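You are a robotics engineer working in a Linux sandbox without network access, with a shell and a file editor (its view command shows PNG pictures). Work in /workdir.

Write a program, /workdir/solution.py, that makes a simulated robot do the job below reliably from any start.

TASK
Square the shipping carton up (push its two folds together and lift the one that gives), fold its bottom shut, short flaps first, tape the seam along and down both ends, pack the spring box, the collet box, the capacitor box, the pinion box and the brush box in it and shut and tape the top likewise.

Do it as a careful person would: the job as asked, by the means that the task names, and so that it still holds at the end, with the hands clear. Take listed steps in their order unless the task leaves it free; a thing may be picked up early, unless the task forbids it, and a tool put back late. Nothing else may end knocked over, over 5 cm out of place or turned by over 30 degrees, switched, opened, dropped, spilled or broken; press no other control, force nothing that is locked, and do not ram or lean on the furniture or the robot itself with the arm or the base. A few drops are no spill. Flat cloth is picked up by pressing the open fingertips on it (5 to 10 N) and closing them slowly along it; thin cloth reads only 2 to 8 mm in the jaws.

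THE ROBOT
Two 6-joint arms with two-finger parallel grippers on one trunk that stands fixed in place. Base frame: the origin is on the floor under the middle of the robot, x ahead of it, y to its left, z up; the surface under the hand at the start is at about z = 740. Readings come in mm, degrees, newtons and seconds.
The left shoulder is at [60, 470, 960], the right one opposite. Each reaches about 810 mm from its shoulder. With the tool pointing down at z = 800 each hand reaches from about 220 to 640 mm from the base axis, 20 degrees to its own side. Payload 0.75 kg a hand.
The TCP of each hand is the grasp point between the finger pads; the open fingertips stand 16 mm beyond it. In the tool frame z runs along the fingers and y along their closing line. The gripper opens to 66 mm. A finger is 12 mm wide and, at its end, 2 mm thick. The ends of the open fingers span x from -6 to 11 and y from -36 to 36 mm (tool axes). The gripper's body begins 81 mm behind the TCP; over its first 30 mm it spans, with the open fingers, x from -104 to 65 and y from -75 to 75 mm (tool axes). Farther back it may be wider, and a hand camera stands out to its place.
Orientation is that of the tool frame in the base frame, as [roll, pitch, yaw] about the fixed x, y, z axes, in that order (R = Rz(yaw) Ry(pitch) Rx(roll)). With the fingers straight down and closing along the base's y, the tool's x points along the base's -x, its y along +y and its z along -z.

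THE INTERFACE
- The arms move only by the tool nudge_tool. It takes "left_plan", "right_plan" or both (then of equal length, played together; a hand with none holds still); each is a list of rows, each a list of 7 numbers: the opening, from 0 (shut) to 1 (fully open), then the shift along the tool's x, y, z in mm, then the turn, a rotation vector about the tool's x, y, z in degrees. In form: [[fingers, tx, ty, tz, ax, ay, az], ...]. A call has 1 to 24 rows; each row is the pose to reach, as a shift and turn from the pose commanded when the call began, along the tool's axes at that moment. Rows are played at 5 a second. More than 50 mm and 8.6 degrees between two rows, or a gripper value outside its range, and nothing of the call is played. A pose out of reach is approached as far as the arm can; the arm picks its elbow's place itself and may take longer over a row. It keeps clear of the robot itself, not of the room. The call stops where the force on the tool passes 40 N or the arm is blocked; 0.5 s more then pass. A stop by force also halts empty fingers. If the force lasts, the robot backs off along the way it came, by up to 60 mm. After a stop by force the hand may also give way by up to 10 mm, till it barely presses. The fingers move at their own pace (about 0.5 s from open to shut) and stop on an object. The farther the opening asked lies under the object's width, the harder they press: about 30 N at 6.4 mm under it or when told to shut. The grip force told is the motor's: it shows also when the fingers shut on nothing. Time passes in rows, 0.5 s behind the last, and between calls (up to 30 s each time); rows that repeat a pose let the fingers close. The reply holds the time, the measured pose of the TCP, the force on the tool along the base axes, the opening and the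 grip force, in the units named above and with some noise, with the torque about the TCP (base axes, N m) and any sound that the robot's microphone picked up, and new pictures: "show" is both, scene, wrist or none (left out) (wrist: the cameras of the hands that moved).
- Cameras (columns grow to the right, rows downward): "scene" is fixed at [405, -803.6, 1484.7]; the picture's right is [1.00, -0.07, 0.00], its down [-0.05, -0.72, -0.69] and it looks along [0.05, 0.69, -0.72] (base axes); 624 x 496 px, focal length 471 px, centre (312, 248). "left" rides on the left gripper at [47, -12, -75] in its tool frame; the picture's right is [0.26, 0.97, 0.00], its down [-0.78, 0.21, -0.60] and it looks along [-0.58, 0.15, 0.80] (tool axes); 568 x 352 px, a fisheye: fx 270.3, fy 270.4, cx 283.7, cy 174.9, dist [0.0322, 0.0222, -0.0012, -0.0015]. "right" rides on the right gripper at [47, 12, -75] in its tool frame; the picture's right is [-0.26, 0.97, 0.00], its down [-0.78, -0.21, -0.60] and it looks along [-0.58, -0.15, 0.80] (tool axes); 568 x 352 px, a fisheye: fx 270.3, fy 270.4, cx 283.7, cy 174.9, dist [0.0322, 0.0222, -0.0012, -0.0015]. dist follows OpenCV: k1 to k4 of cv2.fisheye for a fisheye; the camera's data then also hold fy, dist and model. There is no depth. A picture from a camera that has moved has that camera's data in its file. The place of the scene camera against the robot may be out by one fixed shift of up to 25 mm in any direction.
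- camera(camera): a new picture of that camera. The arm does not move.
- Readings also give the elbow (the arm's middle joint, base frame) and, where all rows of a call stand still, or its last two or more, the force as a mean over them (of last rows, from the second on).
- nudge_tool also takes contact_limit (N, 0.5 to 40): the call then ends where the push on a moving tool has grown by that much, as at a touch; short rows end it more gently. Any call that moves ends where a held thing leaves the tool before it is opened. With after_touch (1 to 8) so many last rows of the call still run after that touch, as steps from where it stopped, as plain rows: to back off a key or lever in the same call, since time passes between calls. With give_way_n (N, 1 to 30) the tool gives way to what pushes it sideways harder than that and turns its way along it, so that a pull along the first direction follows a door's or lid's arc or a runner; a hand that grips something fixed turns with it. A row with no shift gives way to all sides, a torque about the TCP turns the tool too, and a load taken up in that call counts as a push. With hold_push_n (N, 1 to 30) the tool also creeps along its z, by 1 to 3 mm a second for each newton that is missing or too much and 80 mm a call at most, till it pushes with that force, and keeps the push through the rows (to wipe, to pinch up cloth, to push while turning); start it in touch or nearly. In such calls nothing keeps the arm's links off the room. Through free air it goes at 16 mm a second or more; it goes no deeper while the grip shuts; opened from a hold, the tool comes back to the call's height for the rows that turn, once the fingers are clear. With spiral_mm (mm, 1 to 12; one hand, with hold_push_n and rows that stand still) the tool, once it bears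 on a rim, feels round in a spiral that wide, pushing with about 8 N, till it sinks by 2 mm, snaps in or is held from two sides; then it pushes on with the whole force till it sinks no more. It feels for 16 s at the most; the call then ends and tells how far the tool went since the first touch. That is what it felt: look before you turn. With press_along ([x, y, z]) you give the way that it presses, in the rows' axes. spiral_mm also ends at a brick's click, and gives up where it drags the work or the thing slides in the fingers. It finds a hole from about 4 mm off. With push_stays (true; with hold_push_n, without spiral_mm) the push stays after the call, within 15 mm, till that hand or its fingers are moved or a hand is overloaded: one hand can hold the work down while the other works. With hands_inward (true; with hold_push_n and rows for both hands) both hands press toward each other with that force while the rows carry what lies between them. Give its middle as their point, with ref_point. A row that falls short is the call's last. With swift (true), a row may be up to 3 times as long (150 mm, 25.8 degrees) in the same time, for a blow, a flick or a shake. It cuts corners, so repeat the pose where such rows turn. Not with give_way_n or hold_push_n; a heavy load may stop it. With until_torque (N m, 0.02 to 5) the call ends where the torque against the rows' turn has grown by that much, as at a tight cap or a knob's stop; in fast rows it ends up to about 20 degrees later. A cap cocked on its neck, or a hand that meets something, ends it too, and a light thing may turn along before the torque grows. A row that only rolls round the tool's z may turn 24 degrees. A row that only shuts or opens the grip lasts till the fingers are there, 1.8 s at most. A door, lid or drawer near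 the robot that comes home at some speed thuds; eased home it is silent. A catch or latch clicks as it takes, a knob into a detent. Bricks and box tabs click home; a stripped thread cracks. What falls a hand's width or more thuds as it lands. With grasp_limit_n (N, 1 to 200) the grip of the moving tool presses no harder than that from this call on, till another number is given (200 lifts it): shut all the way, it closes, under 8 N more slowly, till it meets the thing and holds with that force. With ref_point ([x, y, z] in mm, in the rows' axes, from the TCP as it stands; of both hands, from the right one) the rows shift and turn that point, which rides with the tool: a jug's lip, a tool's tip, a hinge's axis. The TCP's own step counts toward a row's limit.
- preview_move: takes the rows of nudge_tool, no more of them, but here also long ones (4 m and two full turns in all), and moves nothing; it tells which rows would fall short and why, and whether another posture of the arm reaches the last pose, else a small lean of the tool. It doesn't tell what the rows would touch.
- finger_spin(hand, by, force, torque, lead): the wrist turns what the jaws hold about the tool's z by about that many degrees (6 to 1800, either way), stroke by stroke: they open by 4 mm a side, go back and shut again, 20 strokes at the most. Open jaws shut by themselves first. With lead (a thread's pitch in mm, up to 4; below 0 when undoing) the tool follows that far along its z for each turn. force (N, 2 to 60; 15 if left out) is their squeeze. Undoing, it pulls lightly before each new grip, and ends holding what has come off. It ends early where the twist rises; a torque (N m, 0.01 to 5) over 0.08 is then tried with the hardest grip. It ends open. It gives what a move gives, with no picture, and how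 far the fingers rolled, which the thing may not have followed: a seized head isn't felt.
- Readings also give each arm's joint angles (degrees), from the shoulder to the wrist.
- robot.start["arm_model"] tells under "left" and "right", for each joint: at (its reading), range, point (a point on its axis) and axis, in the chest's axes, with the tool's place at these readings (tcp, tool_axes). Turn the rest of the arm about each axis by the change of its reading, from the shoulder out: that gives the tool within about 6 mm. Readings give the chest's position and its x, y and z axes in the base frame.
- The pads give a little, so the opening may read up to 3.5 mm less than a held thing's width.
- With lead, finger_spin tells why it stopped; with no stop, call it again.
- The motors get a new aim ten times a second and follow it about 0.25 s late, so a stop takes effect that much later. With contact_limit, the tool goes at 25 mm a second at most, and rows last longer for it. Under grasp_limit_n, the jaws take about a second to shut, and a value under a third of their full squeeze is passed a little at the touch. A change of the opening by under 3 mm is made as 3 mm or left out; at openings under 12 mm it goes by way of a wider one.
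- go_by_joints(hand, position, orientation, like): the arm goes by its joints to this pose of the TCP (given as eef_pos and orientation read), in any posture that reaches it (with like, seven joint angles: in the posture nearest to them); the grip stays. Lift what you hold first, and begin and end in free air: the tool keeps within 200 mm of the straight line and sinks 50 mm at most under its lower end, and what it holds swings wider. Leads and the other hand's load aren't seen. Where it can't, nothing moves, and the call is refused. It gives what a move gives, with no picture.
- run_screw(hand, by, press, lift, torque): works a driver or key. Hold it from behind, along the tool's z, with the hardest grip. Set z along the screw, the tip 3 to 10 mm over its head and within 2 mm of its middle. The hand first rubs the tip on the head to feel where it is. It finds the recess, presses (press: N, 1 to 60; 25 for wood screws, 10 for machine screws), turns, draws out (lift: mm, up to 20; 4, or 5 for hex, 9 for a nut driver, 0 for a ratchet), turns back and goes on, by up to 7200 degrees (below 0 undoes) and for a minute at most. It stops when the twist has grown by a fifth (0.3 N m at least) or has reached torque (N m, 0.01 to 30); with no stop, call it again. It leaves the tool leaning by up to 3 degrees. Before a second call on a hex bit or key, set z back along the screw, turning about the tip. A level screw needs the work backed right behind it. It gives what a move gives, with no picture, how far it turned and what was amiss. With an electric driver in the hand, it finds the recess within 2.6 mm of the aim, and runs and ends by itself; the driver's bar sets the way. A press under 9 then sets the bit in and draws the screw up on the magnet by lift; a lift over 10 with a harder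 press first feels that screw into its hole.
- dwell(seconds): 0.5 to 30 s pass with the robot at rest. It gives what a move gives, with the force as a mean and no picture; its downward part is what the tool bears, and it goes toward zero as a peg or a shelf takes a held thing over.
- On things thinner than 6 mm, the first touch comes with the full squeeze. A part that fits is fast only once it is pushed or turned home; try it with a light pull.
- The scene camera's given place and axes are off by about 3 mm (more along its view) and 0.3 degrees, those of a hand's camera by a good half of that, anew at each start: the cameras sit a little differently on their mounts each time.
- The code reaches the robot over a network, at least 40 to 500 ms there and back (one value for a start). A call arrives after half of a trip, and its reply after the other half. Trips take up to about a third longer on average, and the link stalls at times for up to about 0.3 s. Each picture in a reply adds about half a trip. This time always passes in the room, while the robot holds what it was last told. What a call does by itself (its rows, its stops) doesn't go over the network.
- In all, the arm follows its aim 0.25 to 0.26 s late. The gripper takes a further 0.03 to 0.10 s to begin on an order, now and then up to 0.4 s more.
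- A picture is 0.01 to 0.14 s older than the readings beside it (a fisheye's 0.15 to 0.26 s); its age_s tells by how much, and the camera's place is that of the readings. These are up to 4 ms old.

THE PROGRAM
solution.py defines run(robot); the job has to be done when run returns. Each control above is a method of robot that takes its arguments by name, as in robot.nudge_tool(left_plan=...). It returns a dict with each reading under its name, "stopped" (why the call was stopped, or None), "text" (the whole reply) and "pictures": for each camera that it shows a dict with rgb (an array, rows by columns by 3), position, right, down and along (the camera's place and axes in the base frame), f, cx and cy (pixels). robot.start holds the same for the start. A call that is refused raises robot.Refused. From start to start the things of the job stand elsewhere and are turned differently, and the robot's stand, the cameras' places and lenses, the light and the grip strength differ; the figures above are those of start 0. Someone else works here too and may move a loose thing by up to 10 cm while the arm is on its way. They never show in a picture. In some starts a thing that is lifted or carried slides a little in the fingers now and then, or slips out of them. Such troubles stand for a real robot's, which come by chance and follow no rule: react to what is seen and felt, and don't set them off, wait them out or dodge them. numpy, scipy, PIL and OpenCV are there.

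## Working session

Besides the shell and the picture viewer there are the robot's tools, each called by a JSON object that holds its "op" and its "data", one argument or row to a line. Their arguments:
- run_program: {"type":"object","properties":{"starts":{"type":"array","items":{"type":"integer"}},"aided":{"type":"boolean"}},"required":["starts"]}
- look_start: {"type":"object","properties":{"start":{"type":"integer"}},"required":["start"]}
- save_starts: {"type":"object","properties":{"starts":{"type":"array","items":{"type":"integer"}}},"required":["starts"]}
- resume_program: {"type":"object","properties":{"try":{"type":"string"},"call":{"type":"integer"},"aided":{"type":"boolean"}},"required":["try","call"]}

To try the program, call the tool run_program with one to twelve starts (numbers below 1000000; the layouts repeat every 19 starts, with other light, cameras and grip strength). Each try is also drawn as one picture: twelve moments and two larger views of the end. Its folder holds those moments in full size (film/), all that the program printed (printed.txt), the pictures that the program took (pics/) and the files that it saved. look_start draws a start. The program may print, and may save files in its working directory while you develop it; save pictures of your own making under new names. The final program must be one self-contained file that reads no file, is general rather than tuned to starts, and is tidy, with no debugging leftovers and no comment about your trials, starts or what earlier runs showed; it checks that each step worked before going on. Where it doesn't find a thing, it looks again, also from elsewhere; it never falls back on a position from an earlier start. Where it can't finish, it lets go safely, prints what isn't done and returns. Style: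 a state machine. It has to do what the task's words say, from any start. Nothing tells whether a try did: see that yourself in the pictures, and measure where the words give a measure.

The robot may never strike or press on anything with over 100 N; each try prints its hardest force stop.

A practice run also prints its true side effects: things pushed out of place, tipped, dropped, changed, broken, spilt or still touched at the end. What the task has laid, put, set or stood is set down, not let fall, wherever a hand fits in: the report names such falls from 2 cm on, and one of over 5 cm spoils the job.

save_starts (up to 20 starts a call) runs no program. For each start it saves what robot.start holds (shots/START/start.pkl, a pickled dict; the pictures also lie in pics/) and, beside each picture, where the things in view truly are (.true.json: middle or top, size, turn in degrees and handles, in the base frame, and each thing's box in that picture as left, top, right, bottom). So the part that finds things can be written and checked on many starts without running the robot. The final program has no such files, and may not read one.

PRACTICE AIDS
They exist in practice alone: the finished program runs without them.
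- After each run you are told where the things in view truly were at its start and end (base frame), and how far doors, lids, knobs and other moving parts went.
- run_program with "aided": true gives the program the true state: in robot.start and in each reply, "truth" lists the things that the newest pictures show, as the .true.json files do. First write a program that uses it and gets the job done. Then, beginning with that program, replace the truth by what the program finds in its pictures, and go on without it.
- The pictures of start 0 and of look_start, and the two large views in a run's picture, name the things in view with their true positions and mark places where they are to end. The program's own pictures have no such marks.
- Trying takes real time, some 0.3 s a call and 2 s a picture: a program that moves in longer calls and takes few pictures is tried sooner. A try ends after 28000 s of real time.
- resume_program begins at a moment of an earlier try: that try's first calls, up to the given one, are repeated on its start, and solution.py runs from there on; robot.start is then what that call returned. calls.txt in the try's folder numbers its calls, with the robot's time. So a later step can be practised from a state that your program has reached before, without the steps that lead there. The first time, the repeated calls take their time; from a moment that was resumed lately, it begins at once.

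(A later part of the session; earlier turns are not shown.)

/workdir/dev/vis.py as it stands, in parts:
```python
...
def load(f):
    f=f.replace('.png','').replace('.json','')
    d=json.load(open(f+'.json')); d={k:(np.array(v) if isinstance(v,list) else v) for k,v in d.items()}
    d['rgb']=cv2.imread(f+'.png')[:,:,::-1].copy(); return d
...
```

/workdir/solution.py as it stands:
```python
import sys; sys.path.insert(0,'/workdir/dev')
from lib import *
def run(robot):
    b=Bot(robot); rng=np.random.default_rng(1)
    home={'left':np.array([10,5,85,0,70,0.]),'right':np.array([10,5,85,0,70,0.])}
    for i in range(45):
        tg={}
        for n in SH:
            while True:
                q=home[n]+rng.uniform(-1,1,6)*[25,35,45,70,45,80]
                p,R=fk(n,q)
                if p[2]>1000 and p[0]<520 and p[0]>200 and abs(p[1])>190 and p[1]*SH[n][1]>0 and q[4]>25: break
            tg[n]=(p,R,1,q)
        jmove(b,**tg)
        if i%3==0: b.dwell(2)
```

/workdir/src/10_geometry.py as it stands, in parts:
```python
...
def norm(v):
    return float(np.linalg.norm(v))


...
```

```bash
cd /workdir; for r in 039 041 057 059 060; do echo "=== $r"; tail -n +3 runs/${r}_start*/solution.py; done; cat runs/041_start18/printed.txt | tail -40
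```

```text
=== 039
def run(robot):
    b=Bot(robot,('038_start18',238))
    W,U,L=standing(b); H=174.5
    P=lambda u,l,h: W+u*U+l*L+(H+h)*Z
    az=U*cd(150)+L*sd(150); RL=framex(-Z*cd(45)-az*sd(45),-Z)
    b.go(quiet=True,right=([430,-380,1020],None))
    b.go(quiet=True,left=ld(b,'left',P(-60,0,90),RL,1))
    off=servo(b,[{'left':P(-60,0,h)} for h in (70,55,45,35,25,15,8,4)],{'left':RL},1,tol=4); b.state()
    b.go(left=(b.cmd['left'][0]-6*Z,None)); b.state(); print(push(b,'left'))
    G=np.array([617,-394,769.]); gx=Rz(-11)[:,0]; gy=np.cross(Z,gx)
    R=framex(gx*sd(39)-Z*cd(39),-gx); g=G-73*gx-17*gy-4*Z
    b.joint('right',g-110*R[:,2],R,like=ik('right',g-110*R[:,2],R))
    place(b,right=(g-55*R[:,2],R),n_it=3); b.look('right')
    place(b,right=(g,R),n_it=3); b.look('right')
    b.go(right=[(None,None,0),(None,None,0)]); b.look('right'); tru(b,'tape')
    b.go(step=10,right=(g+100*Z,R)); b.look('right'); tru(b,'tape')
    b.go(step=20,right=(g+300*Z-100*gx,R)); b.look('right'); b.look(); tru(b,'tape')
    G,RG=gunpose(b.truth['red tape gun']); p,R=b.pose('right')
    print(RG.T@R*100,RG.T@(p-G)-ROLLER)
=== 041
def run(robot):
    b=Bot(robot,('039_start18',276))
    W,U,L=standing(b); H=174.5
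    P=lambda u,l,h: W+u*U+l*L+(H+h)*Z
    relp=np.array([-215,35,-5.]); relR=framex([0.865,0,-0.5],[-1,0,0])
    def T(u,h,lam=30,F=(0,0,0)):
        A=gunR(-U,lam); p=P(u,0,h)+A@relp; return p,A@relR
    def show():
        b.look(); t=b.truth['red tape gun']; p,R=b.pose('right'); r=p-R@relR.T@relp-P(0,0,0)
        print('#',b.ncall,'roller',np.array([r@U,r@L,r[2]]),'F',push(b,'right'),{k:v for k,v in t.items() if k not in('box','size','name')},b.truth['shipping carton']['centre'])
    b.go(quiet=True,right=([470,-330,1150],None))
    p,R=T(160,70); b.go(ang=6,step=20,right=[(p-150*L,R),(p,R)]); show()
    for u,h in ((155,20),(150,-25),(135,-25),(125,-25),(118,-25),(118,-10),(118,10),(112,22),(95,22),(70,22),(40,22)):
        b.go(quiet=True,step=6,right=T(u,h)); show()
=== 057
def axes(b):
    W,U,L=standing(b)
    if U[1]>0: U=-U
    return W,U,np.cross(Z,U)
def shut(b,*hands): b.go(quiet=True,**{n:[(None,None,0.3),(None,None,0.15),(None,None,0),(None,None,0),(None,None,0)] for n in hands})
def roll_short(b,s,H=168.5,lam=15,r=40,amax=55):
    n='right'; W,U,L=axes(b)
    R=framex(-Z*cd(lam)+L*sd(lam),-L); hinge=W+s*110*U+H*Z+5*L
    jmove(b,**{n:ld(b,n,hinge+115*Z,R,0.7)})
    b.go(quiet=True,step=20,**{n:ld(b,n,hinge+r*Z,R,0.7)})
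    place(b,tol=2,verbose=False,**{n:(hinge+r*Z-16*R[:,2],R)})
    shut(b,n); b.state()
    t=tip(b,n); hinge=np.array([t[0],t[1],hinge[2]]); ax=-s*L
    P=lambda a,F: ld(b,n,hinge+rv(ax*a)@(t-hinge),rv(ax*a)@R,0,F)
    b.go(quiet=True,**{n:P(0,-8*Z)}); b.state()
    for a in (15,30,45,amax):
        b.go(quiet=True,ang=4,**{n:P(a,-10*Z)}); print(a,push(b,n),b.rep[n+'_opening'],end=' '); b.state()
    b.dwell(8); b.state()
    b.go(quiet=True,**{n:P(amax,0*Z)}); b.state()
    b.go(quiet=True,ang=4,**{n:P(amax*0.6,0*Z)}); b.state()
    b.go(quiet=True,**{n:[(None,None,0.35)]*3}); 
    p,R,_=b.cmd[n]; b.go(quiet=True,step=20,**{n:(p-60*R[:,2],None)}); b.go(quiet=True,**{n:(p-60*R[:,2]+50*Z,None)}); b.state()
def run(robot):
    b=Bot(robot,('050_start18',132)); H=168.5
    roll_short(b,-1); roll_short(b,1)
    print(b.ncall,axes(b))
=== 059
def run(robot):
    b=Bot(robot,('057_start18',190)); H=168.5
    W,U,L=axes(b); S={'left':-1,'right':1}
    RR=lambda k:{n:framex(-Z*cd(k)-s*U*sd(k),-Z) for n,s in S.items()}
    R=RR(42)
    T=lambda n,d,h: W+S[n]*U*(110-d)+(H+h)*Z
    jmove(b,right=ld(b,'right',T('right',-10,110),R['right'],0))
    jmove(b,left=ld(b,'left',T('left',-10,110),R['left'],0))
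    b.go(quiet=True,**{n:ld(b,n,T(n,8,55),R[n],0) for n in S})
    place(b,tol=3,**{n:(T(n,8,55)-16*R[n][:,2],R[n]) for n in S}); b.state()
    for a,r,F,k in((50,60,2,42),(80,56,4,40),(95,56,5,36),(110,56,6,33),(125,56,8,30),(137,56,10,28)):
        nrm=lambda n: -S[n]*U*cd(a)-Z*sd(a); R=RR(k)
        rep=b.go(quiet=True,step=10,**{n:ld(b,n,T(n,r*sd(a),r*cd(a)),R[n],0,nrm(n)*(F+3)) for n in S})
        print(a,*[(tip(b,n)-T(n,r*sd(a),r*cd(a))).round() for n in S],end=' '); b.state()
        if rep['stopped']: return
    b.dwell(15); b.state()
    b.go(quiet=True,step=10,**{n:ld(b,n,T(n,45,25),RR(38)[n]) for n in S})
    b.go(quiet=True,**{n:ld(b,n,T(n,0,130),RR(42)[n]) for n in S}); b.state()
    W,U,L=axes(b); H=172.5; print(b.ncall,W,U)
    def PT(n,bend):
        p,R=pinchT(W,U,H,S[n],S[n],bend,45,0,55)
        return p,(R@Rz(180) if n=='right' else R)
    for n in S:
        p,R=PT(n,0); jmove(b,**{n:ld(b,n,p+130*Z+S[n]*U*40,R,0.7)})
    b.go(quiet=True,step=20,**{n:ld(b,n,*PT(n,0),0.7) for n in S})
    place(b,tol=2.5,n_it=3,**{n:(PT(n,0)[0]-16*PT(n,0)[1][:,2],PT(n,0)[1]) for n in S}); b.state()
    shut(b,*S); b.state()
    for a in (10,20,30,40,50,60,66):
        rep=b.go(quiet=True,ang=3,**{n:ld(b,n,*PT(n,a),0,-4*Z) for n in S})
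        print(a,*[((tip(b,n)-PT(n,a)[0]).round(),b.rep[n+'_opening']) for n in S],end=' '); b.state()
        if rep['stopped']: return
    b.dwell(12); b.state()
=== 060
def run(robot):
    b=Bot(robot,('059_start18',213)); H=172.5
    W,U,L=axes(b); S={'left':-1,'right':1}
    def PT(n,bend,W=W,U=U,back=0):
        p,R=pinchT(W,U,H,S[n],S[n],bend,42,10,82)
        return p-back*R[:,2],(R@Rz(180) if n=='right' else R)
    for n in S:
        p,R=PT(n,0); jmove(b,**{n:ld(b,n,p+110*Z+S[n]*U*40,R,0.7)})
    b.go(quiet=True,step=20,**{n:ld(b,n,*PT(n,0),0.7) for n in S})
    place(b,tol=2.5,n_it=3,**{n:(PT(n,0)[0]-16*PT(n,0)[1][:,2],PT(n,0)[1]) for n in S}); b.state()
    shut(b,*S); b.state()
    for a in (15,30,45,55,62,68):
        rep=b.go(quiet=True,ang=3,**{n:ld(b,n,*PT(n,a),0,-2*Z) for n in S})
        print(a,*[((tip(b,n)-PT(n,a)[0]).round(),b.rep[n+'_opening']) for n in S],end=' '); b.state()
        if rep['stopped']: return
    y0=np.degrees(np.arctan2(U[1],U[0])); W1=np.array([455,-150,740.])
    for f in (0,.25,.5,.75,1):
        Wf=W+(W1-W)*f+12*Z; Uf=Rz(y0+(-40-y0)*f)[:,0]
        rep=b.go(quiet=True,ang=3,**{n:ld(b,n,*PT(n,66,Wf,Uf),0) for n in S})
        print(f,*[((tip(b,n)-PT(n,66,Wf,Uf)[0]).round(),b.rep[n+'_opening']) for n in S],end=' '); b.state()
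    b.go(quiet=True,step=4,**{n:ld(b,n,*PT(n,66,W1,Uf),0,-3*Z) for n in S}); b.dwell(4); b.state()
    b.go(quiet=True,ang=4,**{n:ld(b,n,*PT(n,42,W1,Uf),0) for n in S}); b.state()
    b.go(quiet=True,**{n:[(None,None,0.35)]*3 for n in S})
    b.go(quiet=True,step=15,**{n:ld(b,n,*PT(n,42,W1,Uf,70)) for n in S}); b.state()
    print(b.ncall,axes(b))
#278 t=378.3 r at [ 505.   -89.  1165.8] d=[  1.1   0.4 -22.4] r=[-1.7  2.4 -0.1] F=[-15.2 -13.3 -15.9] op=21.9 stops so far: 1, the hardest at 40 N
# 279 roller [152.4  -6.1  44.8] F [-0.7 -0.6  3.5] {'centre': [553.0, -102.0, 1109.0], 'yaw': -5.0, 'tilt': 88, 'foot_top_z': [943.0, 1275.0], 'handles': [[496.0, -98.0, 1185.0]]} [419.0, -170.0, 864.0]
# 281 roller [148.7  -8.7 -17. ] F [-3.7 -2.6 12.4] {'centre': [551.0, -103.0, 1047.0], 'yaw': -7.0, 'tilt': 87, 'foot_top_z': [880.0, 1213.0], 'handles': [[495.0, -97.0, 1124.0]]} [419.0, -170.0, 864.0]
# 283 roller [142.7 -10.5 -60.6] F [-3.6 -2.3 12.8] {'centre': [545.0, -105.0, 1003.0], 'yaw': -7.0, 'tilt': 87, 'foot_top_z': [837.0, 1170.0], 'handles': [[490.0, -99.0, 1080.0]]} [419.0, -170.0, 864.0]
# 285 roller [140.2 -15.9 -54.7] F [-8.1 -3.5 11.7] {'centre': [539.0, -110.0, 1009.0], 'yaw': -7.0, 'tilt': 87, 'foot_top_z': [842.0, 1175.0], 'handles': [[481.0, -104.0, 1084.0]]} [419.0, -171.0, 864.0]
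# 287 roller [136.4 -18.6 -50.6] F [-10.1  -3.8  10.4] {'centre': [534.0, -113.0, 1012.0], 'yaw': -7.0, 'tilt': 88, 'foot_top_z': [846.0, 1178.0], 'handles': [[474.0, -107.0, 1086.0]]} [417.0, -173.0, 865.0]
# 289 roller [132.1 -20.7 -49.5] F [-10.6  -3.4  10.3] {'centre': [530.0, -115.0, 1014.0], 'yaw': -7.0, 'tilt': 88, 'foot_top_z': [848.0, 1179.0], 'handles': [[469.0, -108.0, 1087.0]]} [415.0, -173.0, 866.0]
# 291 roller [125.9 -25.3 -43.2] F [-10.4  -3.4  11.3] {'centre': [526.0, -117.0, 1021.0], 'yaw': -9.0, 'tilt': 87, 'foot_top_z': [856.0, 1187.0], 'handles': [[466.0, -110.0, 1094.0]]} [414.0, -175.0, 865.0]
# 293 roller [119.5 -18.8 -20.9] F [-6.3 -2.1  8.7] {'centre': [520.0, -111.0, 1043.0], 'yaw': -8.0, 'tilt': 87, 'foot_top_z': [878.0, 1209.0], 'handles': [[460.0, -105.0, 1117.0]]} [416.0, -174.0, 864.0]
# 295 roller [118.3 -20.8 -12.5] F [-9.  -3.8 11.8] {'centre': [519.0, -112.0, 1052.0], 'yaw': -9.0, 'tilt': 87, 'foot_top_z': [886.0, 1217.0], 'handles': [[458.0, -105.0, 1125.0]]} [415.0, -174.0, 865.0]
# 297 roller [108.3 -16.5   0.7] F [-7.8 -2.2  8.3] {'centre': [504.0, -107.0, 1067.0], 'yaw': -6.0, 'tilt': 88, 'foot_top_z': [903.0, 1231.0], 'handles': [[440.0, -101.0, 1137.0]]} [416.0, -174.0, 864.0]
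# 299 roller [73.6 -5.6  7.4] F [-2.6 -0.9  4.6] {'centre': [473.0, -101.0, 1072.0], 'yaw': -5.0, 'tilt': 88, 'foot_top_z': [908.0, 1236.0], 'handles': [[409.0, -97.0, 1143.0]]} [416.0, -174.0, 864.0]
# 301 roller [43.5 -6.   7.9] F [-2.4 -0.7  4.6] {'centre': [442.0, -101.0, 1072.0], 'yaw': -5.0, 'tilt': 88, 'foot_top_z': [908.0, 1236.0], 'handles': [[378.0, -96.0, 1143.0]]} [416.0, -174.0, 864.0]
```

View /workdir/runs/060_start18/film.png

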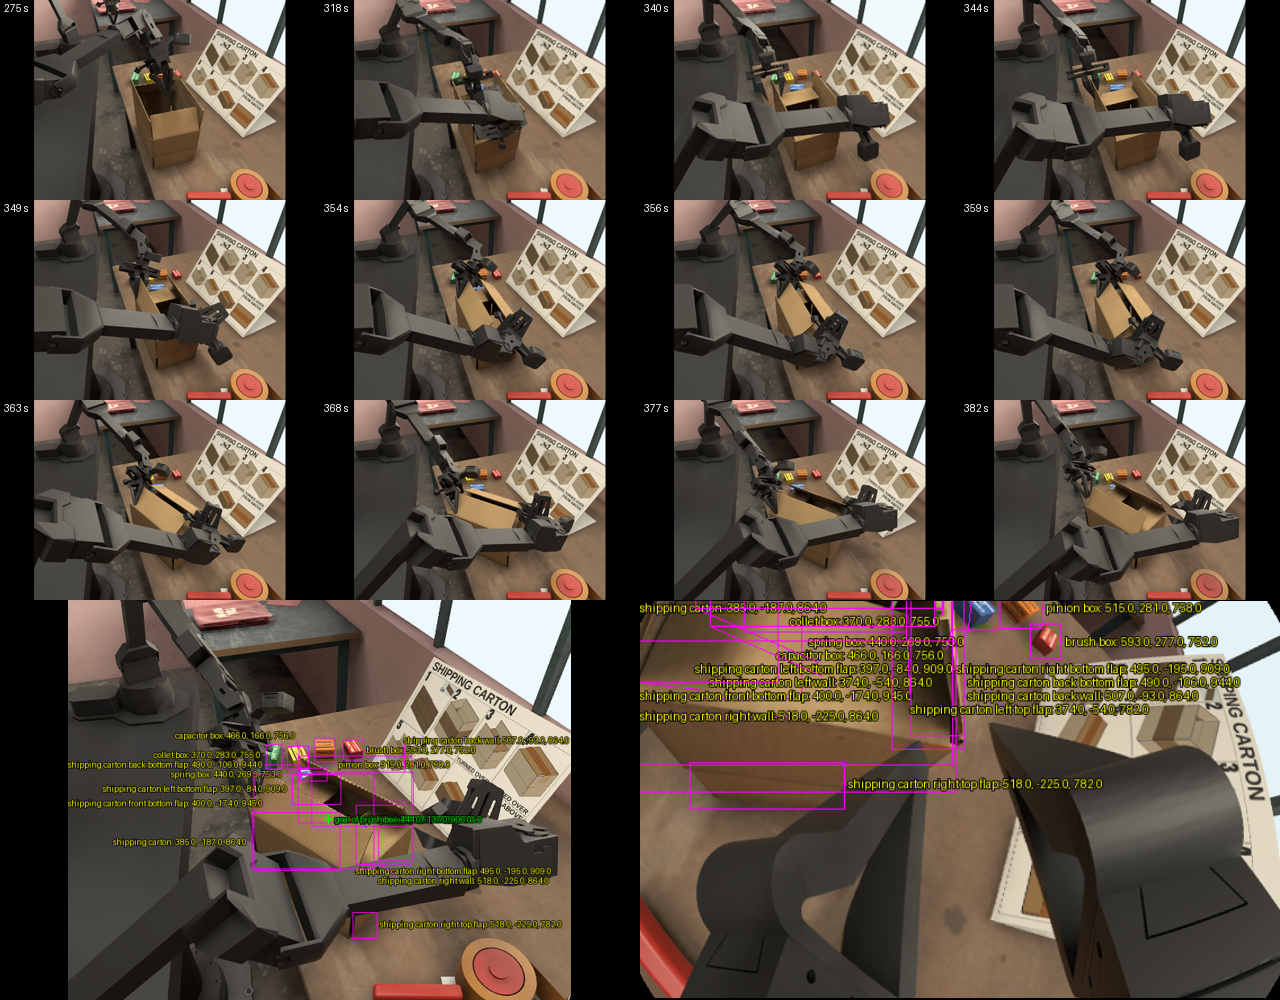

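```bash
cd /workdir; cat dev/an3.py; cat dev/vis.py; cat dev/mont.py; head -12 runs/060_start18/calls.txt | cut -c1-200; tail -3 runs/060_start18/calls.txt | cut -c1-200; ls runs/041_start18/film runs/042_start18/film; tail -n +3 runs/042_start18/solution.py; tail -n +3 runs/043_start18/solution.py
```

```text
from lib import *
def toolpose(G,rol,phi,flip,gx=-73):
    z=np.array([cd(phi),0,-sd(phi)]); x=np.array([-1.,0,0])*(-1 if flip else 1)
    rel=framex(z,x); return rol+G@(np.array([gx,-17,-4])-ROLLER),G@rel
def path(W,yaw,H,l0=10,l1=50):
    U=np.array([cd(yaw),sd(yaw),0]); P=[]
    for u,h,l in[(145,-50,l0),(124,-50,l0),(124,0,l0),(112,12,l0+5),(50,12,l0+15),(0,12,l0+20),(-60,12,l1-8),(-112,12,l1),(-124,0,l1),(-124,-55,l1),(-150,-55,l1)]:
        P.append((gunR(-U,l),np.array([*W,H])+u*U+h*Z))
    return P
def score(W,yaw,phi,flip,gx):
    best=None
    for br in(0,1):
        worst=1e9;QQ=[]
        for H in(914,846):
            q=None;Q=[]
            for G,r in path(W,yaw,H):
                p,R=toolpose(G,r,phi,flip,gx)
                if q is None:
                    q=ik('right',p,R)
                    if q is None: return None
                    if br: q=ik('right',p,R,q+[0,0,0,180*(1 if q[3]<0 else -1),-2*q[4],180*(1 if q[5]<0 else -1)])
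                q2=ik('right',p,R,q)
                if q2 is None: return None
                d=np.linalg.norm(p-200*R[:,2]-SH['right']); w=p-200*R[:,2]-SH['right']
                m=min((q2-LO).min(),(HI-q2).min(),(605-d)/2,abs(q2[4])*1.5,np.hypot(*w[:2])/4)
                if np.abs(q2-q).max()>90: m=-1
                worst=min(worst,m); q=q2;Q.append(q)
            QQ+=Q
        if best is None or worst>best[0]: best=(worst,br,np.array(QQ))
    return best
if __name__=='__main__':
  for flip in(0,1):
    for phi,gx in((30,-73),(43,-64),(55,-45),(85,-45)):
        print('flip',flip,'phi',phi)
        for yaw in(15,0,-15,-30,-45,-60):
            print('  ',yaw,*[ (lambda s:'  --' if s is None or s[0]<0 else f'{s[0]:3.0f}'+'ab'[s[1]])(score((x,y),yaw,phi,flip,gx))+(' |' if y==-180 else '') for x in(400,440,480) for y in(0,-60,-120,-180)])
import numpy as np, json, cv2
from lib import *
def load(f):
    f=f.replace('.png','').replace('.json','')
    d=json.load(open(f+'.json')); d={k:(np.array(v) if isinstance(v,list) else v) for k,v in d.items()}
    d['rgb']=cv2.imread(f+'.png')[:,:,::-1].copy(); return d
def camR(c):
    M=np.c_[c['right'],c['down'],c['along']]; u,_,v=np.linalg.svd(M); return u@v
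def proj(c,P,R=None,t=None):
    R=camR(c) if R is None else R; t=c['position'] if t is None else t
    v=(np.atleast_2d(P)-t)@R
    if 'dist' in c:
        r=np.hypot(v[:,0],v[:,1])+1e-9; th=np.arctan2(r,v[:,2]); k=c['dist']; t2=np.minimum(th,1.6)**2
        d=th*(1+t2*(k[0]+t2*(k[1]+t2*(k[2]+t2*k[3]))))
        return np.c_[c['cx']+c['f']*d*v[:,0]/r,c['cy']+c['fy']*d*v[:,1]/r]
    return np.c_[c['cx']+c['f']*v[:,0]/v[:,2],c['cy']+c['f']*v[:,1]/v[:,2]]
def rays(c,uv,R=None):
    R=camR(c) if R is None else R; uv=np.atleast_2d(uv).astype(float)
    x=(uv[:,0]-c['cx'])/c['f']; y=(uv[:,1]-c['cy'])/c.get('fy',c['f'])
    if 'dist' in c:
        d=np.hypot(x,y)+1e-9; th=d.copy(); k=c['dist']
        for i in range(12):
            t2=th*th; th=d/(1+t2*(k[0]+t2*(k[1]+t2*(k[2]+t2*k[3]))))
        v=np.c_[np.sin(th)*x/d,np.sin(th)*y/d,np.cos(th)]
    else:
        v=np.c_[x,y,np.ones(len(x))]; v/=np.linalg.norm(v,axis=1)[:,None]
    return v@R.T
def onplane(c,uv,z,R=None,t=None):
    t=c['position'] if t is None else t
    r=rays(c,uv,R); return t+r*((z-t[2])/r[:,2])[:,None]
def draw(im,c,segs,col=(0,255,0),s=1,R=None,t=None):
    for a,b in segs:
        uv=proj(c,np.linspace(a,b,12),R,t)
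        if np.abs(uv).max()<5000: cv2.polylines(im,[np.round((uv+0.5)*s*16-8).astype(np.int32)],False,col,1,cv2.LINE_AA,4)
def boxsegs(c,size,yaw):
    R=Rz(yaw); h=np.array(size)/2; P=lambda a,b,d:np.array(c)+R@(h*[a,b,d]); S=[]
    for a,b,a2,b2 in((1,1,1,-1),(1,-1,-1,-1),(-1,-1,-1,1),(-1,1,1,1)):
        S+=[(P(a,b,1),P(a2,b2,1)),(P(a,b,-1),P(a2,b2,-1)),(P(a,b,1),P(a,b,-1))]
    return S
def truthsegs(th):
    S=[]
    for t in th:
        if t['name'].endswith(' box'): S+=boxsegs(t['centre'],t['size'],t['yaw'])
        if t['name']=='shipping carton':
            S+=boxsegs(np.array(t['centre'])+Rz(t['yaw'])@[75,0,9],[370,246,0],t['yaw'])
    return S
import sys,glob
from PIL import Image, ImageDraw
def mont(files,out,cols=3,scale=1.0):
    ims=[Image.open(f).convert('RGB') for f in files]
    w=int(max(i.width for i in ims)*scale); h=int(max(i.height for i in ims)*scale)
    rows=(len(ims)+cols-1)//cols
    M=Image.new('RGB',(w*min(cols,len(ims)),h*rows))
    for j,(im,f) in enumerate(zip(ims,files)):
        im=im.resize((int(im.width*scale),int(im.height*scale)),Image.LANCZOS)
        ImageDraw.Draw(im).text((3,3),f.split('/')[-1],fill=(255,255,0))
        M.paste(im,((j%cols)*w,(j//cols)*h))
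    M.save(out)
if __name__=='__main__':
    mont(sys.argv[4:],sys.argv[1],int(sys.argv[2]),float(sys.argv[3]))
1 1.6 s go_by_joints
2 3.5 s go_by_joints
3 5.0 s nudge_tool
4 6.0 s nudge_tool
5 7.3 s nudge_tool
6 8.3 s nudge_tool
7 9.5 s nudge_tool
8 10.5 s nudge_tool
9 11.6 s nudge_tool
10 12.5 s nudge_tool
11 13.6 s nudge_tool
12 14.7 s nudge_tool
251 379.9 s nudge_tool
252 381.7 s nudge_tool
253 382.0 s camera
runs/041_start18/film:
00_371s.png
01_371s.png
02_382s.png
03_385s.png
04_387s.png
05_388s.png
06_392s.png
07_394s.png
08_396s.png
09_398s.png
10_402s.png
11_403s.png

runs/042_start18/film:
00_371s.png
01_391s.png
02_406s.png
03_410s.png
04_412s.png
05_415s.png
06_420s.png
07_422s.png
08_424s.png
09_426s.png
10_430s.png
11_430s.png
def run(robot):
    b=Bot(robot,('041_start18',301))
    W,U,L=standing(b); H=174.5
    P=lambda u,l,h: W+u*U+l*L+(H+h)*Z
    relp=np.array([-215,35,-5.]); relR=framex([0.865,0,-0.5],[-1,0,0])
    def T(u,h,lam=30,F=(0,0,0)):
        A=gunR(-U,lam); p=P(u,0,h)+A@relp; return p,A@relR
    def show():
        b.look(); t=b.truth['red tape gun']; p,R=b.pose('right'); r=p-R@relR.T@relp-P(0,0,0); c=b.truth['shipping carton']
        print('#',b.ncall,'roller',np.array([r@U,r@L,r[2]]),'F',push(b,'right'),c['centre'],c['yaw'],c['tilt'],b.truth['shipping carton front bottom flap']['now'],b.truth['shipping carton back bottom flap']['now'])
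    p=b.cmd['left'][0]
    b.go(quiet=True,step=8,left=(p+75*Z,None)); show()
    b.go(quiet=True,step=20,left=(p+75*Z+250*L,None)); show()
    for u,h in ((10,22),(-30,22),(-70,22),(-100,22),(-120,22),(-130,15),(-125,0),(-120,-15),(-120,-35),(-150,-35),(-170,30)):
        b.go(quiet=True,step=6,right=T(u,h)); show()
def run(robot):
    b=Bot(robot,('042_start18',323))
    b.go(quiet=True,right=[(b.cmd['right'][0]+[-10,0,110],None),(b.cmd['right'][0]+[120,-250,110],None)])
    R=framex([0.1,-0.8,-0.6],[0,0,-1])
    b.go(left=[([450,150,1000],None),([640,-20,930],R)]); b.look('left')
    b.go(left=[([590,-20,930],None)]); b.look('left')
```

View /workdir/runs/042_start18/film.png

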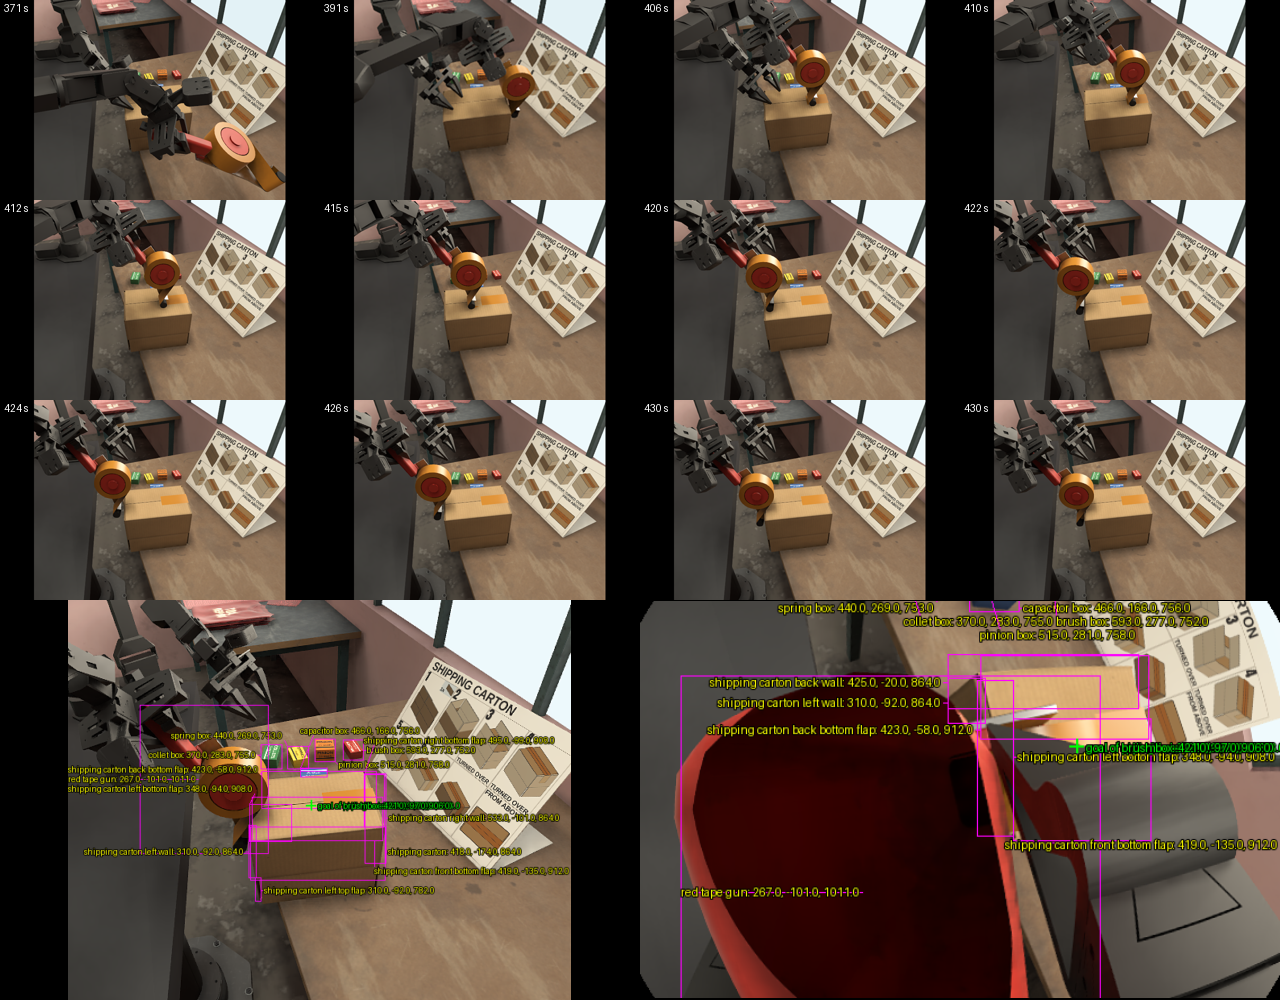

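```bash
cd /workdir; for r in 016 024 025 026 027 030; do echo "=== $r"; cut -c1-150 runs/${r}_start*/printed.txt | sed 's/sB.*//' | grep -v '^$' | tail -26; done
```

```text
=== 016
#1 t=1.6 l at [454.8  88.  831.2] d=[ -8.2   4.  -10.9] r=[ 1.4  1.3 -0.3] F=[-8.5  6.9  1.9] op=65.9  
#2 t=3.5 r at [ 461.6 -328.6  836.8] d=[-1.4  0.2 -2.6] r=[-0.2  0.6  0.2] F=[1.6 1.3 4. ] op=65.9  
   placed left [ 0.2  0.4 -2.6] right [-0.2 -0.6 -1. ] # 6 it 2
   z {'left': array([774.5, 774.4, 774.5, 774.3, 771.9, 770.1, 768.1, 765.4, 762.5, 760.1, 758.6, 758.5]), 'right': array([778.4, 778.3, 776.9, 774.2,
#17 t=19.9 l at [462.3  82.7 758.5] d=[-2.6  4.7 -2.9] r=[0.6 0.9 0.2] F=[-3.1  3.3  9. ] op=2.7  
#17 t=19.9 r at [ 462.2 -327.6  756. ] d=[-3.2 -2.4 -2. ] r=[-0.2  0.8 -0.4] F=[-4.5 -2.1  9.1] op=13.8  
#20 C[463.0, -45.0, 742.0] yaw-90.0 tilt0 LW=2 RW=2 LBF=0 LTF=0 RTF=-0 RBF=-0 BW=178 FBF=0 FTF=0 
  F 2 0 [ 0.   0.6 -0.2] [-0.4  9.4  0.4] [ 0.7  2.6 -2.6] #22 C[464.0, -42.0, 742.0] yaw-91.0 tilt0 LW=2 RW=2 LBF=0 RTF=-0 LTF=0 RBF=-0 BW=178 BTF=0 
  F 4 0 [-0.1  0.4  0. ] [-0.8 12.8  0.7] [ 1.1  3.3 -2.2] #24 C[464.0, -39.0, 742.0] yaw-91.0 tilt0 LW=2 RW=2 LBF=0 RTF=-0 LTF=0 BW=178 RBF=-0 FBF=0 
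  F 6 0 [-0.2  0.3  0.1] [-1.  14.9  0.8] [ 1.2  4.4 -1.4] #26 C[464.0, -37.0, 742.0] yaw-91.0 tilt0 LW=2 RW=2 LBF=0 RTF=-0 LTF=0 BW=178 RBF=-0 FBF=0 
  F 6 10 [-0.2  0.4  0. ] [-1.8 15.8  4.8] [-0.5  2.6  6.5] #28 C[463.0, -37.0, 743.0] yaw-91.0 tilt1 LW=2 RW=2 LBF=0 RTF=-0 LTF=0 BW=178 RBF=-0 FBF=0
  F 6 22 [-0.2  0.4  0. ] [-1.4 16.1 15.8] [-0.5  2.4  7.4] #30 C[464.0, -37.0, 747.0] yaw-91.0 tilt3 LW=2 RW=2 LBF=0 LTF=0 BW=178 RBF=-0 FBF=0 FTF=0 
  F 9 25 [-0.1  0.4  0. ] [ 0.1 16.9 20.5] [-1.3  4.9  6. ] #32 C[464.0, -36.0, 748.0] yaw-91.0 tilt3 LW=2 RW=2 LBF=0 LTF=0 BW=178 RBF=-0 FBF=0 FTF=0 
  F 12 25 [-0.1  0.4  0.1] [-0.4 17.2 21.5] [-1.   8.   4.6] #34 C[464.0, -36.0, 748.0] yaw-91.0 tilt3 LW=2 RW=2 LBF=0 LTF=0 BW=178 RBF=-0 FBF=0 FTF=0
  F 15 25 [-0.2 -0.1  0.2] [-1.8 17.7 22.3] [ 1.6 12.1  1.3] #36 C[463.0, -37.0, 744.0] yaw-91.0 tilt1 LW=7 RW=7 LBF=0 LTF=0 BW=173 RBF=-0 FBF=0 BTF=0
  F 18 25 [-0.3 -0.3  0.3] [-2.2 18.9 22.4] [ 1.3 14.5  1.2] #38 C[463.0, -37.0, 742.0] yaw-91.0 tilt0 LW=10 RW=10 LBF=0 LTF=0 RTF=-0 BW=170 RBF=-0 FB
  F 20 25 [-0.3 -0.4  0.3] [-2.1 19.1 22.6] [ 1.7 16.6  0.9] #40 C[463.0, -37.0, 742.0] yaw-91.0 tilt0 LW=10 RW=10 LBF=0 LTF=0 BW=170 RBF=-0 FBF=0 BTF
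=== 024
#44 C[464.0, -38.0, 742.0] yaw-91.0 tilt0 LW=59 RW=59 LBF=0 LTF=0 RBF=-0 BW=121 FBF=0 BTF=0 BBF=0 
[  0.9 -13.5   0.3]
#47 C[463.0, -39.0, 744.0] yaw-91.0 tilt1 LW=77 RW=77 LBF=0 LTF=0 RTF=-0 RBF=-0 BW=103 FBF=0 BTF=0 BBF=0 
#50 C[468.0, -45.0, 743.0] yaw-89.0 tilt0 LW=83 RW=83 LBF=0 LTF=0 RTF=-0 RBF=-0 BW=97 FBF=0 BTF=0 BBF=0 
[  7.8 -21.7  -7.1]
#52 C[462.0, 65.0, 759.0] yaw-91.0 tilt9 LW=25 BW=155 RW=25 LBF=0 BTF=0 LTF=0 BBF=0 RTF=-0 RBF=-0 
90 [ -6.   -2.5 -11.1]#54 C[462.0, 65.0, 759.0] yaw-91.0 tilt9 BW=155 LW=25 RW=25 BTF=0 BBF=0 LBF=0 RTF=-0 RBF=-0 LTF=0 
105 [ -7.3  -2.6 -11.4]#56 C[462.0, 65.0, 759.0] yaw-91.0 tilt9 BW=155 RW=25 BBF=0 BTF=0 LW=25 RBF=-0 RTF=-0 LBF=0 LTF=0 FBF=0 
120 [ -6.8  -3.4 -12.3]#58 C[462.0, 65.0, 759.0] yaw-91.0 tilt9 BW=155 BBF=0 BTF=0 RW=25 LW=25 RBF=-0 RTF=-0 LBF=0 LTF=0 FBF=0 
135 [ -7.6  -3.8 -13.9]#60 C[462.0, 65.0, 759.0] yaw-91.0 tilt9 BW=155 BBF=0 BTF=0 RW=25 RBF=-0 LW=25 RTF=-0 LBF=0 LTF=0 FBF=0 
#63 C[462.0, 65.0, 759.0] yaw-91.0 tilt9 BW=155 BTF=0 BBF=0 RW=25 LW=25 RTF=-0 RBF=-0 LBF=0 LTF=0 
#65 C[462.0, 65.0, 759.0] yaw-91.0 tilt9 BW=155 BTF=0 LW=25 BBF=0 RW=25 LBF=0 RTF=-0 LTF=0 RBF=-0 
#67 C[462.0, 65.0, 759.0] yaw-91.0 tilt9 BW=155 LW=25 BTF=0 RW=25 LBF=0 BBF=0 LTF=0 RTF=-0 RBF=-0 
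#69 C[462.0, 65.0, 759.0] yaw-91.0 tilt9 LW=25 BW=155 LBF=0 LTF=0 RW=25 BTF=0 BBF=0 RTF=-0 RBF=-0 
#71 C[462.0, 65.0, 759.0] yaw-91.0 tilt9 LW=25 LBF=0 LTF=0 BW=155 RW=25 FBF=0 BTF=0 BBF=0 RTF=-0 
#73 C[462.0, 65.0, 759.0] yaw-91.0 tilt9 LW=25 LBF=0 LTF=0 BW=155 RW=25 FBF=0 BTF=0 BBF=0 RTF=-0 
=== 025
#46 C[466.0, -36.0, 742.0] yaw-89.0 tilt0 LW=32 RW=32 LBF=0 LTF=0 BW=148 RBF=-0 FBF=0 BTF=0 BBF=0 
#48 C[467.0, -36.0, 742.0] yaw-90.0 tilt0 LW=14 RW=14 LBF=0 LTF=0 BW=166 RBF=-0 FBF=0 BTF=0 FTF=0 
#50 C[469.0, -39.0, 743.0] yaw-90.0 tilt1 LW=80 RW=80 LBF=0 LTF=0 RTF=-0 RBF=-0 BW=100 FBF=0 BTF=0 
#52 C[472.0, -40.0, 742.0] yaw-89.0 tilt0 LW=81 RW=81 LBF=0 LTF=0 RTF=-0 RBF=-0 BW=99 FBF=0 BTF=0 
#54 C[470.0, -39.0, 742.0] yaw-90.0 tilt0 LW=49 RW=49 LBF=0 LTF=0 BW=131 RBF=-0 FBF=0 BTF=0 BBF=0 
#56 C[470.0, -37.0, 742.0] yaw-90.0 tilt0 LW=22 RW=22 LBF=0 LTF=0 BW=158 RBF=-0 FBF=0 BTF=0 BBF=0 
#58 C[470.0, -40.0, 743.0] yaw-90.0 tilt1 LW=80 RW=80 LBF=0 LTF=0 RTF=-0 RBF=-0 BW=100 FBF=0 BTF=0 
#63 C[473.0, -42.0, 742.0] yaw-89.0 tilt0 LW=82 RW=82 LBF=0 LTF=0 RTF=-0 RBF=-0 BW=98 FBF=0 BTF=0 
#65 C[471.0, -38.0, 742.0] yaw-91.0 tilt0 LW=48 RW=48 LBF=0 LTF=0 BW=132 RBF=-0 FBF=1 BTF=0 BBF=0 
#67 C[471.0, -37.0, 742.0] yaw-90.0 tilt0 LW=22 RW=22 LBF=0 LTF=0 BW=158 RBF=-0 FBF=1 BTF=0 BBF=0 
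#69 C[471.0, -37.0, 742.0] yaw-91.0 tilt0 LW=21 RW=21 LBF=0 LTF=0 BW=159 RBF=-0 FBF=1 BTF=0 BBF=0 
=== 026
#50 C[468.0, -36.0, 742.0] yaw-90.0 tilt0 LW=20 RW=20 LBF=0 LTF=0 BW=160 RBF=-0 FBF=0 BTF=0 BBF=0 
#52 C[460.0, -19.0, 742.0] yaw-90.0 tilt0 RW=20 LW=20 LBF=0 BW=160 RBF=-0 LTF=0 BTF=0 BBF=0 FBF=0 
[ 72.9  50.9  84.5 -74.2  39.9 138.9]
   placed left [-1.3  0.6 -2.7] # 56 it 2
#57 t=59.3 l at [348.8 -36.2 763.3] d=[ 5.2 -8.9 25.8] r=[-1.7 -2.1 -0.8] F=[-3.1  6.1 22.9] op=0.0  
#58 C[466.0, -19.0, 742.0] yaw-92.0 tilt0 FBF=-0 LBF=0 RW=19 BW=161 BBF=0 RBF=-0 LW=19 BTF=0 
#61 C[466.0, -19.0, 742.0] yaw-92.0 tilt0 FBF=-0 LBF=0 BW=161 RW=19 BBF=0 BTF=0 LW=19 RTF=-0 RBF=-0 
#63 C[466.0, -19.0, 742.0] yaw-92.0 tilt0 FBF=-0 LBF=0 BW=161 BBF=0 BTF=0 LW=19 RW=19 RTF=-0 RBF=-0 
#65 C[466.0, -19.0, 742.0] yaw-92.0 tilt0 FBF=-0 LBF=0 RW=19 BW=161 BBF=0 RTF=-0 BTF=0 LW=19 RBF=-0 
#67 C[466.0, -19.0, 742.0] yaw-92.0 tilt0 FBF=-0 LBF=0 RW=19 RTF=-0 BW=161 BBF=0 RBF=-0 LW=19 BTF=0 
#70 C[466.0, -19.0, 742.0] yaw-92.0 tilt0 FBF=-0 LBF=0 BW=161 BBF=0 BTF=0 LW=19 RW=19 RBF=-0 RTF=-0 
#72 C[466.0, -19.0, 742.0] yaw-92.0 tilt0 FBF=-0 LBF=0 RW=19 BW=161 BBF=0 RTF=-0 BTF=0 LW=19 RBF=-0 
#74 C[466.0, -19.0, 742.0] yaw-92.0 tilt0 FBF=-0 LBF=0 RW=19 RTF=-0 BW=161 BBF=0 RBF=-0 LW=19 BTF=0 
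#77 C[466.0, -19.0, 742.0] yaw-92.0 tilt0 FBF=-0 LBF=0 BW=161 BBF=0 LW=19 BTF=0 RW=19 RBF=-0 LTF=0 
#80 C[466.0, -19.0, 742.0] yaw-92.0 tilt0 FBF=-0 LBF=0 LW=19 BW=161 BBF=0 LTF=0 FTF=0 BTF=0 RBF=-0 
#82 C[466.0, -19.0, 742.0] yaw-92.0 tilt0 FBF=-0 LBF=0 BW=161 RW=19 BTF=0 BBF=0 LW=19 RTF=-0 RBF=-0 
#84 C[466.0, -19.0, 742.0] yaw-92.0 tilt0 FBF=-0 LBF=0 BW=161 RW=19 BBF=0 BTF=0 RTF=-0 LW=19 RBF=-0 
#86 C[466.0, -19.0, 742.0] yaw-92.0 tilt0 FBF=-0 LBF=0 RW=19 BW=161 BBF=0 RTF=-0 BTF=0 LW=19 RBF=-0 
#88 C[466.0, -19.0, 742.0] yaw-92.0 tilt0 FBF=-0 LBF=0 RW=19 RTF=-0 BW=161 BBF=0 RBF=-0 LW=19 BTF=0 
=== 027
#61 C[465.0, -16.0, 742.0] yaw-91.0 tilt0 FBF=-0 RW=77 RTF=-0 RBF=-0 BW=103 BBF=6 LBF=0 BTF=0 LW=77 
#63 C[466.0, -15.0, 742.0] yaw-90.0 tilt0 FBF=-0 RW=92 RTF=-0 RBF=-0 BW=88 BBF=9 BTF=0 LBF=0 LW=92 
#65 C[466.0, -15.0, 742.0] yaw-90.0 tilt0 FBF=0 RW=92 RBF=-0 RTF=-0 BBF=9 LBF=0 BW=88 LW=92 FTF=0 
#67 C[466.0, -15.0, 742.0] yaw-90.0 tilt0 FBF=0 RBF=-0 BBF=9 RW=92 LBF=0 RTF=-0 BW=88 LW=92 FTF=0 
#69 C[466.0, -15.0, 742.0] yaw-90.0 tilt0 FBF=-0 RW=108 RBF=-0 RTF=-0 BW=72 BBF=3 BTF=0 LBF=0 LW=108 
#71 C[466.0, -15.0, 742.0] yaw-90.0 tilt0 FBF=-0 RBF=-0 RW=108 BBF=3 RTF=-0 LBF=0 BW=72 LW=108 FTF=0 
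#73 C[466.0, -15.0, 742.0] yaw-90.0 tilt0 FBF=-0 RBF=-0 RW=108 BBF=3 RTF=-0 LBF=0 BW=72 LW=108 FTF=0 
#75 C[466.0, -15.0, 742.0] yaw-90.0 tilt0 FBF=-0 RW=123 RBF=-0 RTF=-0 BW=57 BBF=2 FTF=0 BTF=0 LBF=0 
#78 C[467.0, -14.0, 742.0] yaw-90.0 tilt0 FBF=-0 RW=135 RBF=-0 RTF=-0 FTF=0 BW=45 BTF=0 BBF=2 LBF=0 LW=135 LTF=0 
#80 C[467.0, -13.0, 742.0] yaw-90.0 tilt0 FBF=-0 RBF=-0 RW=111 RTF=-0 BBF=2 LBF=0 BW=69 LW=111 BTF=0 LTF=0 
#82 C[467.0, -13.0, 742.0] yaw-90.0 tilt0 FBF=-0 RBF=-0 RW=111 RTF=-0 BBF=2 LBF=0 BW=69 FTF=0 LW=111 BTF=0 LTF=0 
#84 C[467.0, -13.0, 742.0] yaw-90.0 tilt0 FBF=-0 RBF=-0 RW=111 BBF=2 RTF=-0 LBF=0 BW=69 FTF=0 LW=111 BTF=0 LTF=0 
#86 C[467.0, -13.0, 742.0] yaw-90.0 tilt0 FBF=-0 RBF=-0 RW=111 BBF=2 RTF=-0 LBF=0 BW=69 FTF=0 LW=111 BTF=0 LTF=0 
=== 030
#96 t=134.4 l at [ 301.1  328.3 1044.7] d=[ 1.1 -1.7 -5.3] r=[ 0.6  0.4 -0. ] F=[ 5.7 -5.   3.1] op=0.0  
#98 t=140.0 r at [293.8 -37.4 931.4] d=[ 1.8 -4.4 -8.6] r=[-1.3  0.8 -0.3] F=[-0.3 -6.8  3.8] op=40.0  
   placed right [ 0.7 -1.1 -0.9] # 100 it 1
#102 t=144.6 r at [420.8 -34.1 890.6] d=[ -3.7  -4.2 -10.7] r=[-0.8  0.9  0.1] F=[-4.  -9.5  3.5] op=40.0  
   placed right [ 0.1 -0.4 -0.8] # 106 it 4
#107 C[488.0, 22.0, 742.0] yaw-97.0 tilt0 BBF=1 BW=98 RBF=0 RW=82 BTF=0 RTF=-0 FBF=0 LBF=0 LW=82 FTF=0 LTF=0 
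#108 t=151.1 r at [421.1 -32.2 897.1] d=[  0.4  -6.7 -21.2] r=[-2.5  1.  -0.3] F=[ 1.  -0.8  1. ] op=2.7  
#109 C[488.0, 23.0, 744.0] yaw-97.0 tilt0 BBF=1 BW=97 RBF=1 RW=83 BTF=0 RTF=-0 FBF=0 LBF=0 LW=83 FTF=0 LTF=0 
#110 t=153.6 r at [393.6 -26.4 977.2] d=[  2.9  -0.9 -21.1] r=[-1.8  1.2 -0.3] F=[ 4.  10.3 -6.2] op=2.7  
#111 C[459.0, 32.0, 823.0] yaw-97.0 tilt1 BBF=1 BW=97 RBF=1 RW=83 BTF=0 RTF=-0 FBF=0 LBF=0 LW=83 FTF=0 LTF=0 
#112 t=158.6 r at [ 427.4 -122.   998.3] d=[ -2.6  -2.  -11.7] r=[-1.3  0.9 -0.2] F=[-12.5  -9.9  -5.9] op=2.7  
#113 C[275.0, -41.0, 941.0] yaw-90.0 tilt92 BBF=1 BW=103 RBF=1 RW=77 BTF=0 RTF=-0 FBF=0 LBF=0 LW=77 FTF=1 
#114 t=164.5 r at [ 396.6 -156.5  964. ] d=[ -1.4   1.5 -16. ] r=[-1.5  1.5  0.8] F=[7.9 7.3 0. ] op=2.7  
#115 C[529.0, -58.0, 893.0] yaw155.0 tilt87 BBF=1 BW=103 RBF=1 RW=77 BTF=0 RTF=-0 FBF=0 LBF=0 LW=77 FTF=1 LTF=0 
#116 t=166.8 r at [ 396.7 -157.   933.2] d=[-1.3  1.  -1.8] r=[-0.4  0.2  0.6] F=[0.2 2.3 4.4] op=2.7  
#117 C[531.0, -56.0, 874.0] yaw154.0 tilt91 BBF=1 BW=101 RBF=1 RW=79 BTF=0 RTF=-0 FBF=0 LBF=0 LW=79 FTF=1 LTF=0 
   z {'right': array([933.2, 930.2, 927. , 922.2, 918.8, 916.7, 916.6])} # 123
#124 C[526.0, -48.0, 864.0] yaw155.0 tilt90 BBF=1 BW=98 RBF=1 RW=82 BTF=-2 RTF=-0 FBF=0 LBF=0 LW=82 FTF=1 LTF=0 
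#125 t=176.3 r at [ 398.  -154.9  916.9] d=[0.  3.1 5.9] r=[ 0.4 -0.3  0.4] F=[-1.  -0.5 -0.1] op=26.7  
#126 C[526.0, -48.0, 864.0] yaw155.0 tilt90 BBF=1 BW=98 RBF=1 RW=82 BTF=-2 RTF=-0 FBF=0 LBF=0 LW=82 FTF=1 LTF=0 
#127 t=179.4 r at [ 396.2 -157.9 1021.8] d=[ -1.8   0.1 -19.2] r=[-1.7  1.8  0.4] F=[-1.3 -0.8 -5.3] op=26.7  
#128 C[526.0, -48.0, 864.0] yaw155.0 tilt90 BBF=1 RBF=1 BW=98 RW=82 FBF=0 LBF=0 LW=82 BTF=-2 RTF=-0 FTF=1 LTF=0 
```

```bash
cd /workdir/dev; cat an5.py; python an5.py; python - <<'E'
import json,numpy as np
for s in range(19):
    T={}
    for c in('scene','left','right'):
        for t in json.load(open(f'/workdir/shots/{s}/pics/000_{c}.true.json'))['things']: T[t['name']]=t
    c=T['shipping carton']; y=np.radians(c['yaw']); X=np.array([np.cos(y),np.sin(y)]); C=np.array(c['centre'][:2])
    lf=C-110*X; rf=C+260*X; g=T.get('red tape gun')
    print(s,C,c['yaw'],'LF',lf.round(),round(np.linalg.norm(lf-[60,470])),'RF',rf.round(),round(np.linalg.norm(rf-[60,-470])),'gun',g and (g['centre'],g['yaw']))
E
```

```text
import sys; sys.path.insert(0,'/workdir/dev')
from vis import *
ims=[]
for s in range(19):
    c=load(f'shots/{s}/pics/000_scene')
    xs=np.arange(820,150,-2.6); ys=np.arange(420,-780,-2.6)
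    P=np.stack([xs[:,None]+0*ys,ys+0*xs[:,None],np.full((len(xs),len(ys)),745.)],-1)
    uv=proj(c,P.reshape(-1,3)).reshape(len(xs),len(ys),2).astype(np.float32)
    im=cv2.remap(c['rgb'],uv[...,0],uv[...,1],cv2.INTER_LINEAR)
    for x in range(200,801,100):
        for y in range(-700,401,100): cv2.circle(im,(int((420-y)/2.6),int((820-x)/2.6)),2 if (x,y)!=(400,0) else 4,(0,255,0),-1)
    cv2.putText(im,str(s),(5,25),0,0.9,(255,255,0),2); ims.append(im)
ims.append(ims[0]*0)
cv2.imwrite('view/a.png',np.vstack([np.hstack(ims[i:i+4]) for i in range(0,20,4)])[:,:,::-1])
0 [ 422. -254.] -56.0 LF [ 360. -163.] 701 RF [ 567. -470.] 507 gun None
1 [ 499. -151.] -73.0 LF [467. -46.] 657 RF [ 575. -400.] 520 gun None
2 [ 418. -123.] -68.0 LF [377. -21.] 584 RF [ 515. -364.] 468 gun None
3 [446. -96.] -85.0 LF [436.  14.] 592 RF [ 469. -355.] 425 gun None
4 [ 471. -193.] -95.0 LF [481. -83.] 695 RF [ 448. -452.] 389 gun None
5 [ 411. -121.] -48.0 LF [337. -39.] 580 RF [ 585. -314.] 548 gun None
6 [468. -57.] -81.0 LF [451.  52.] 572 RF [ 509. -314.] 475 gun NoneTraceback (most recent call last):
  File "/workdir/dev/an5.py", line 5, in <module>
    c=load(f'shots/{s}/pics/000_scene')
  File "/workdir/dev/vis.py", line 5, in load
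    d=json.load(open(f+'.json')); d={k:(np.array(v) if isinstance(v,list) else v) for k,v in d.items()}
                ~~~~^^^^^^^^^^^
FileNotFoundError: [Errno 2] No such file or directory: 'shots/0/pics/000_scene.json'
Traceback (most recent call last):
  File "<stdin>", line 6, in <module>
KeyError: 'shipping carton'
```

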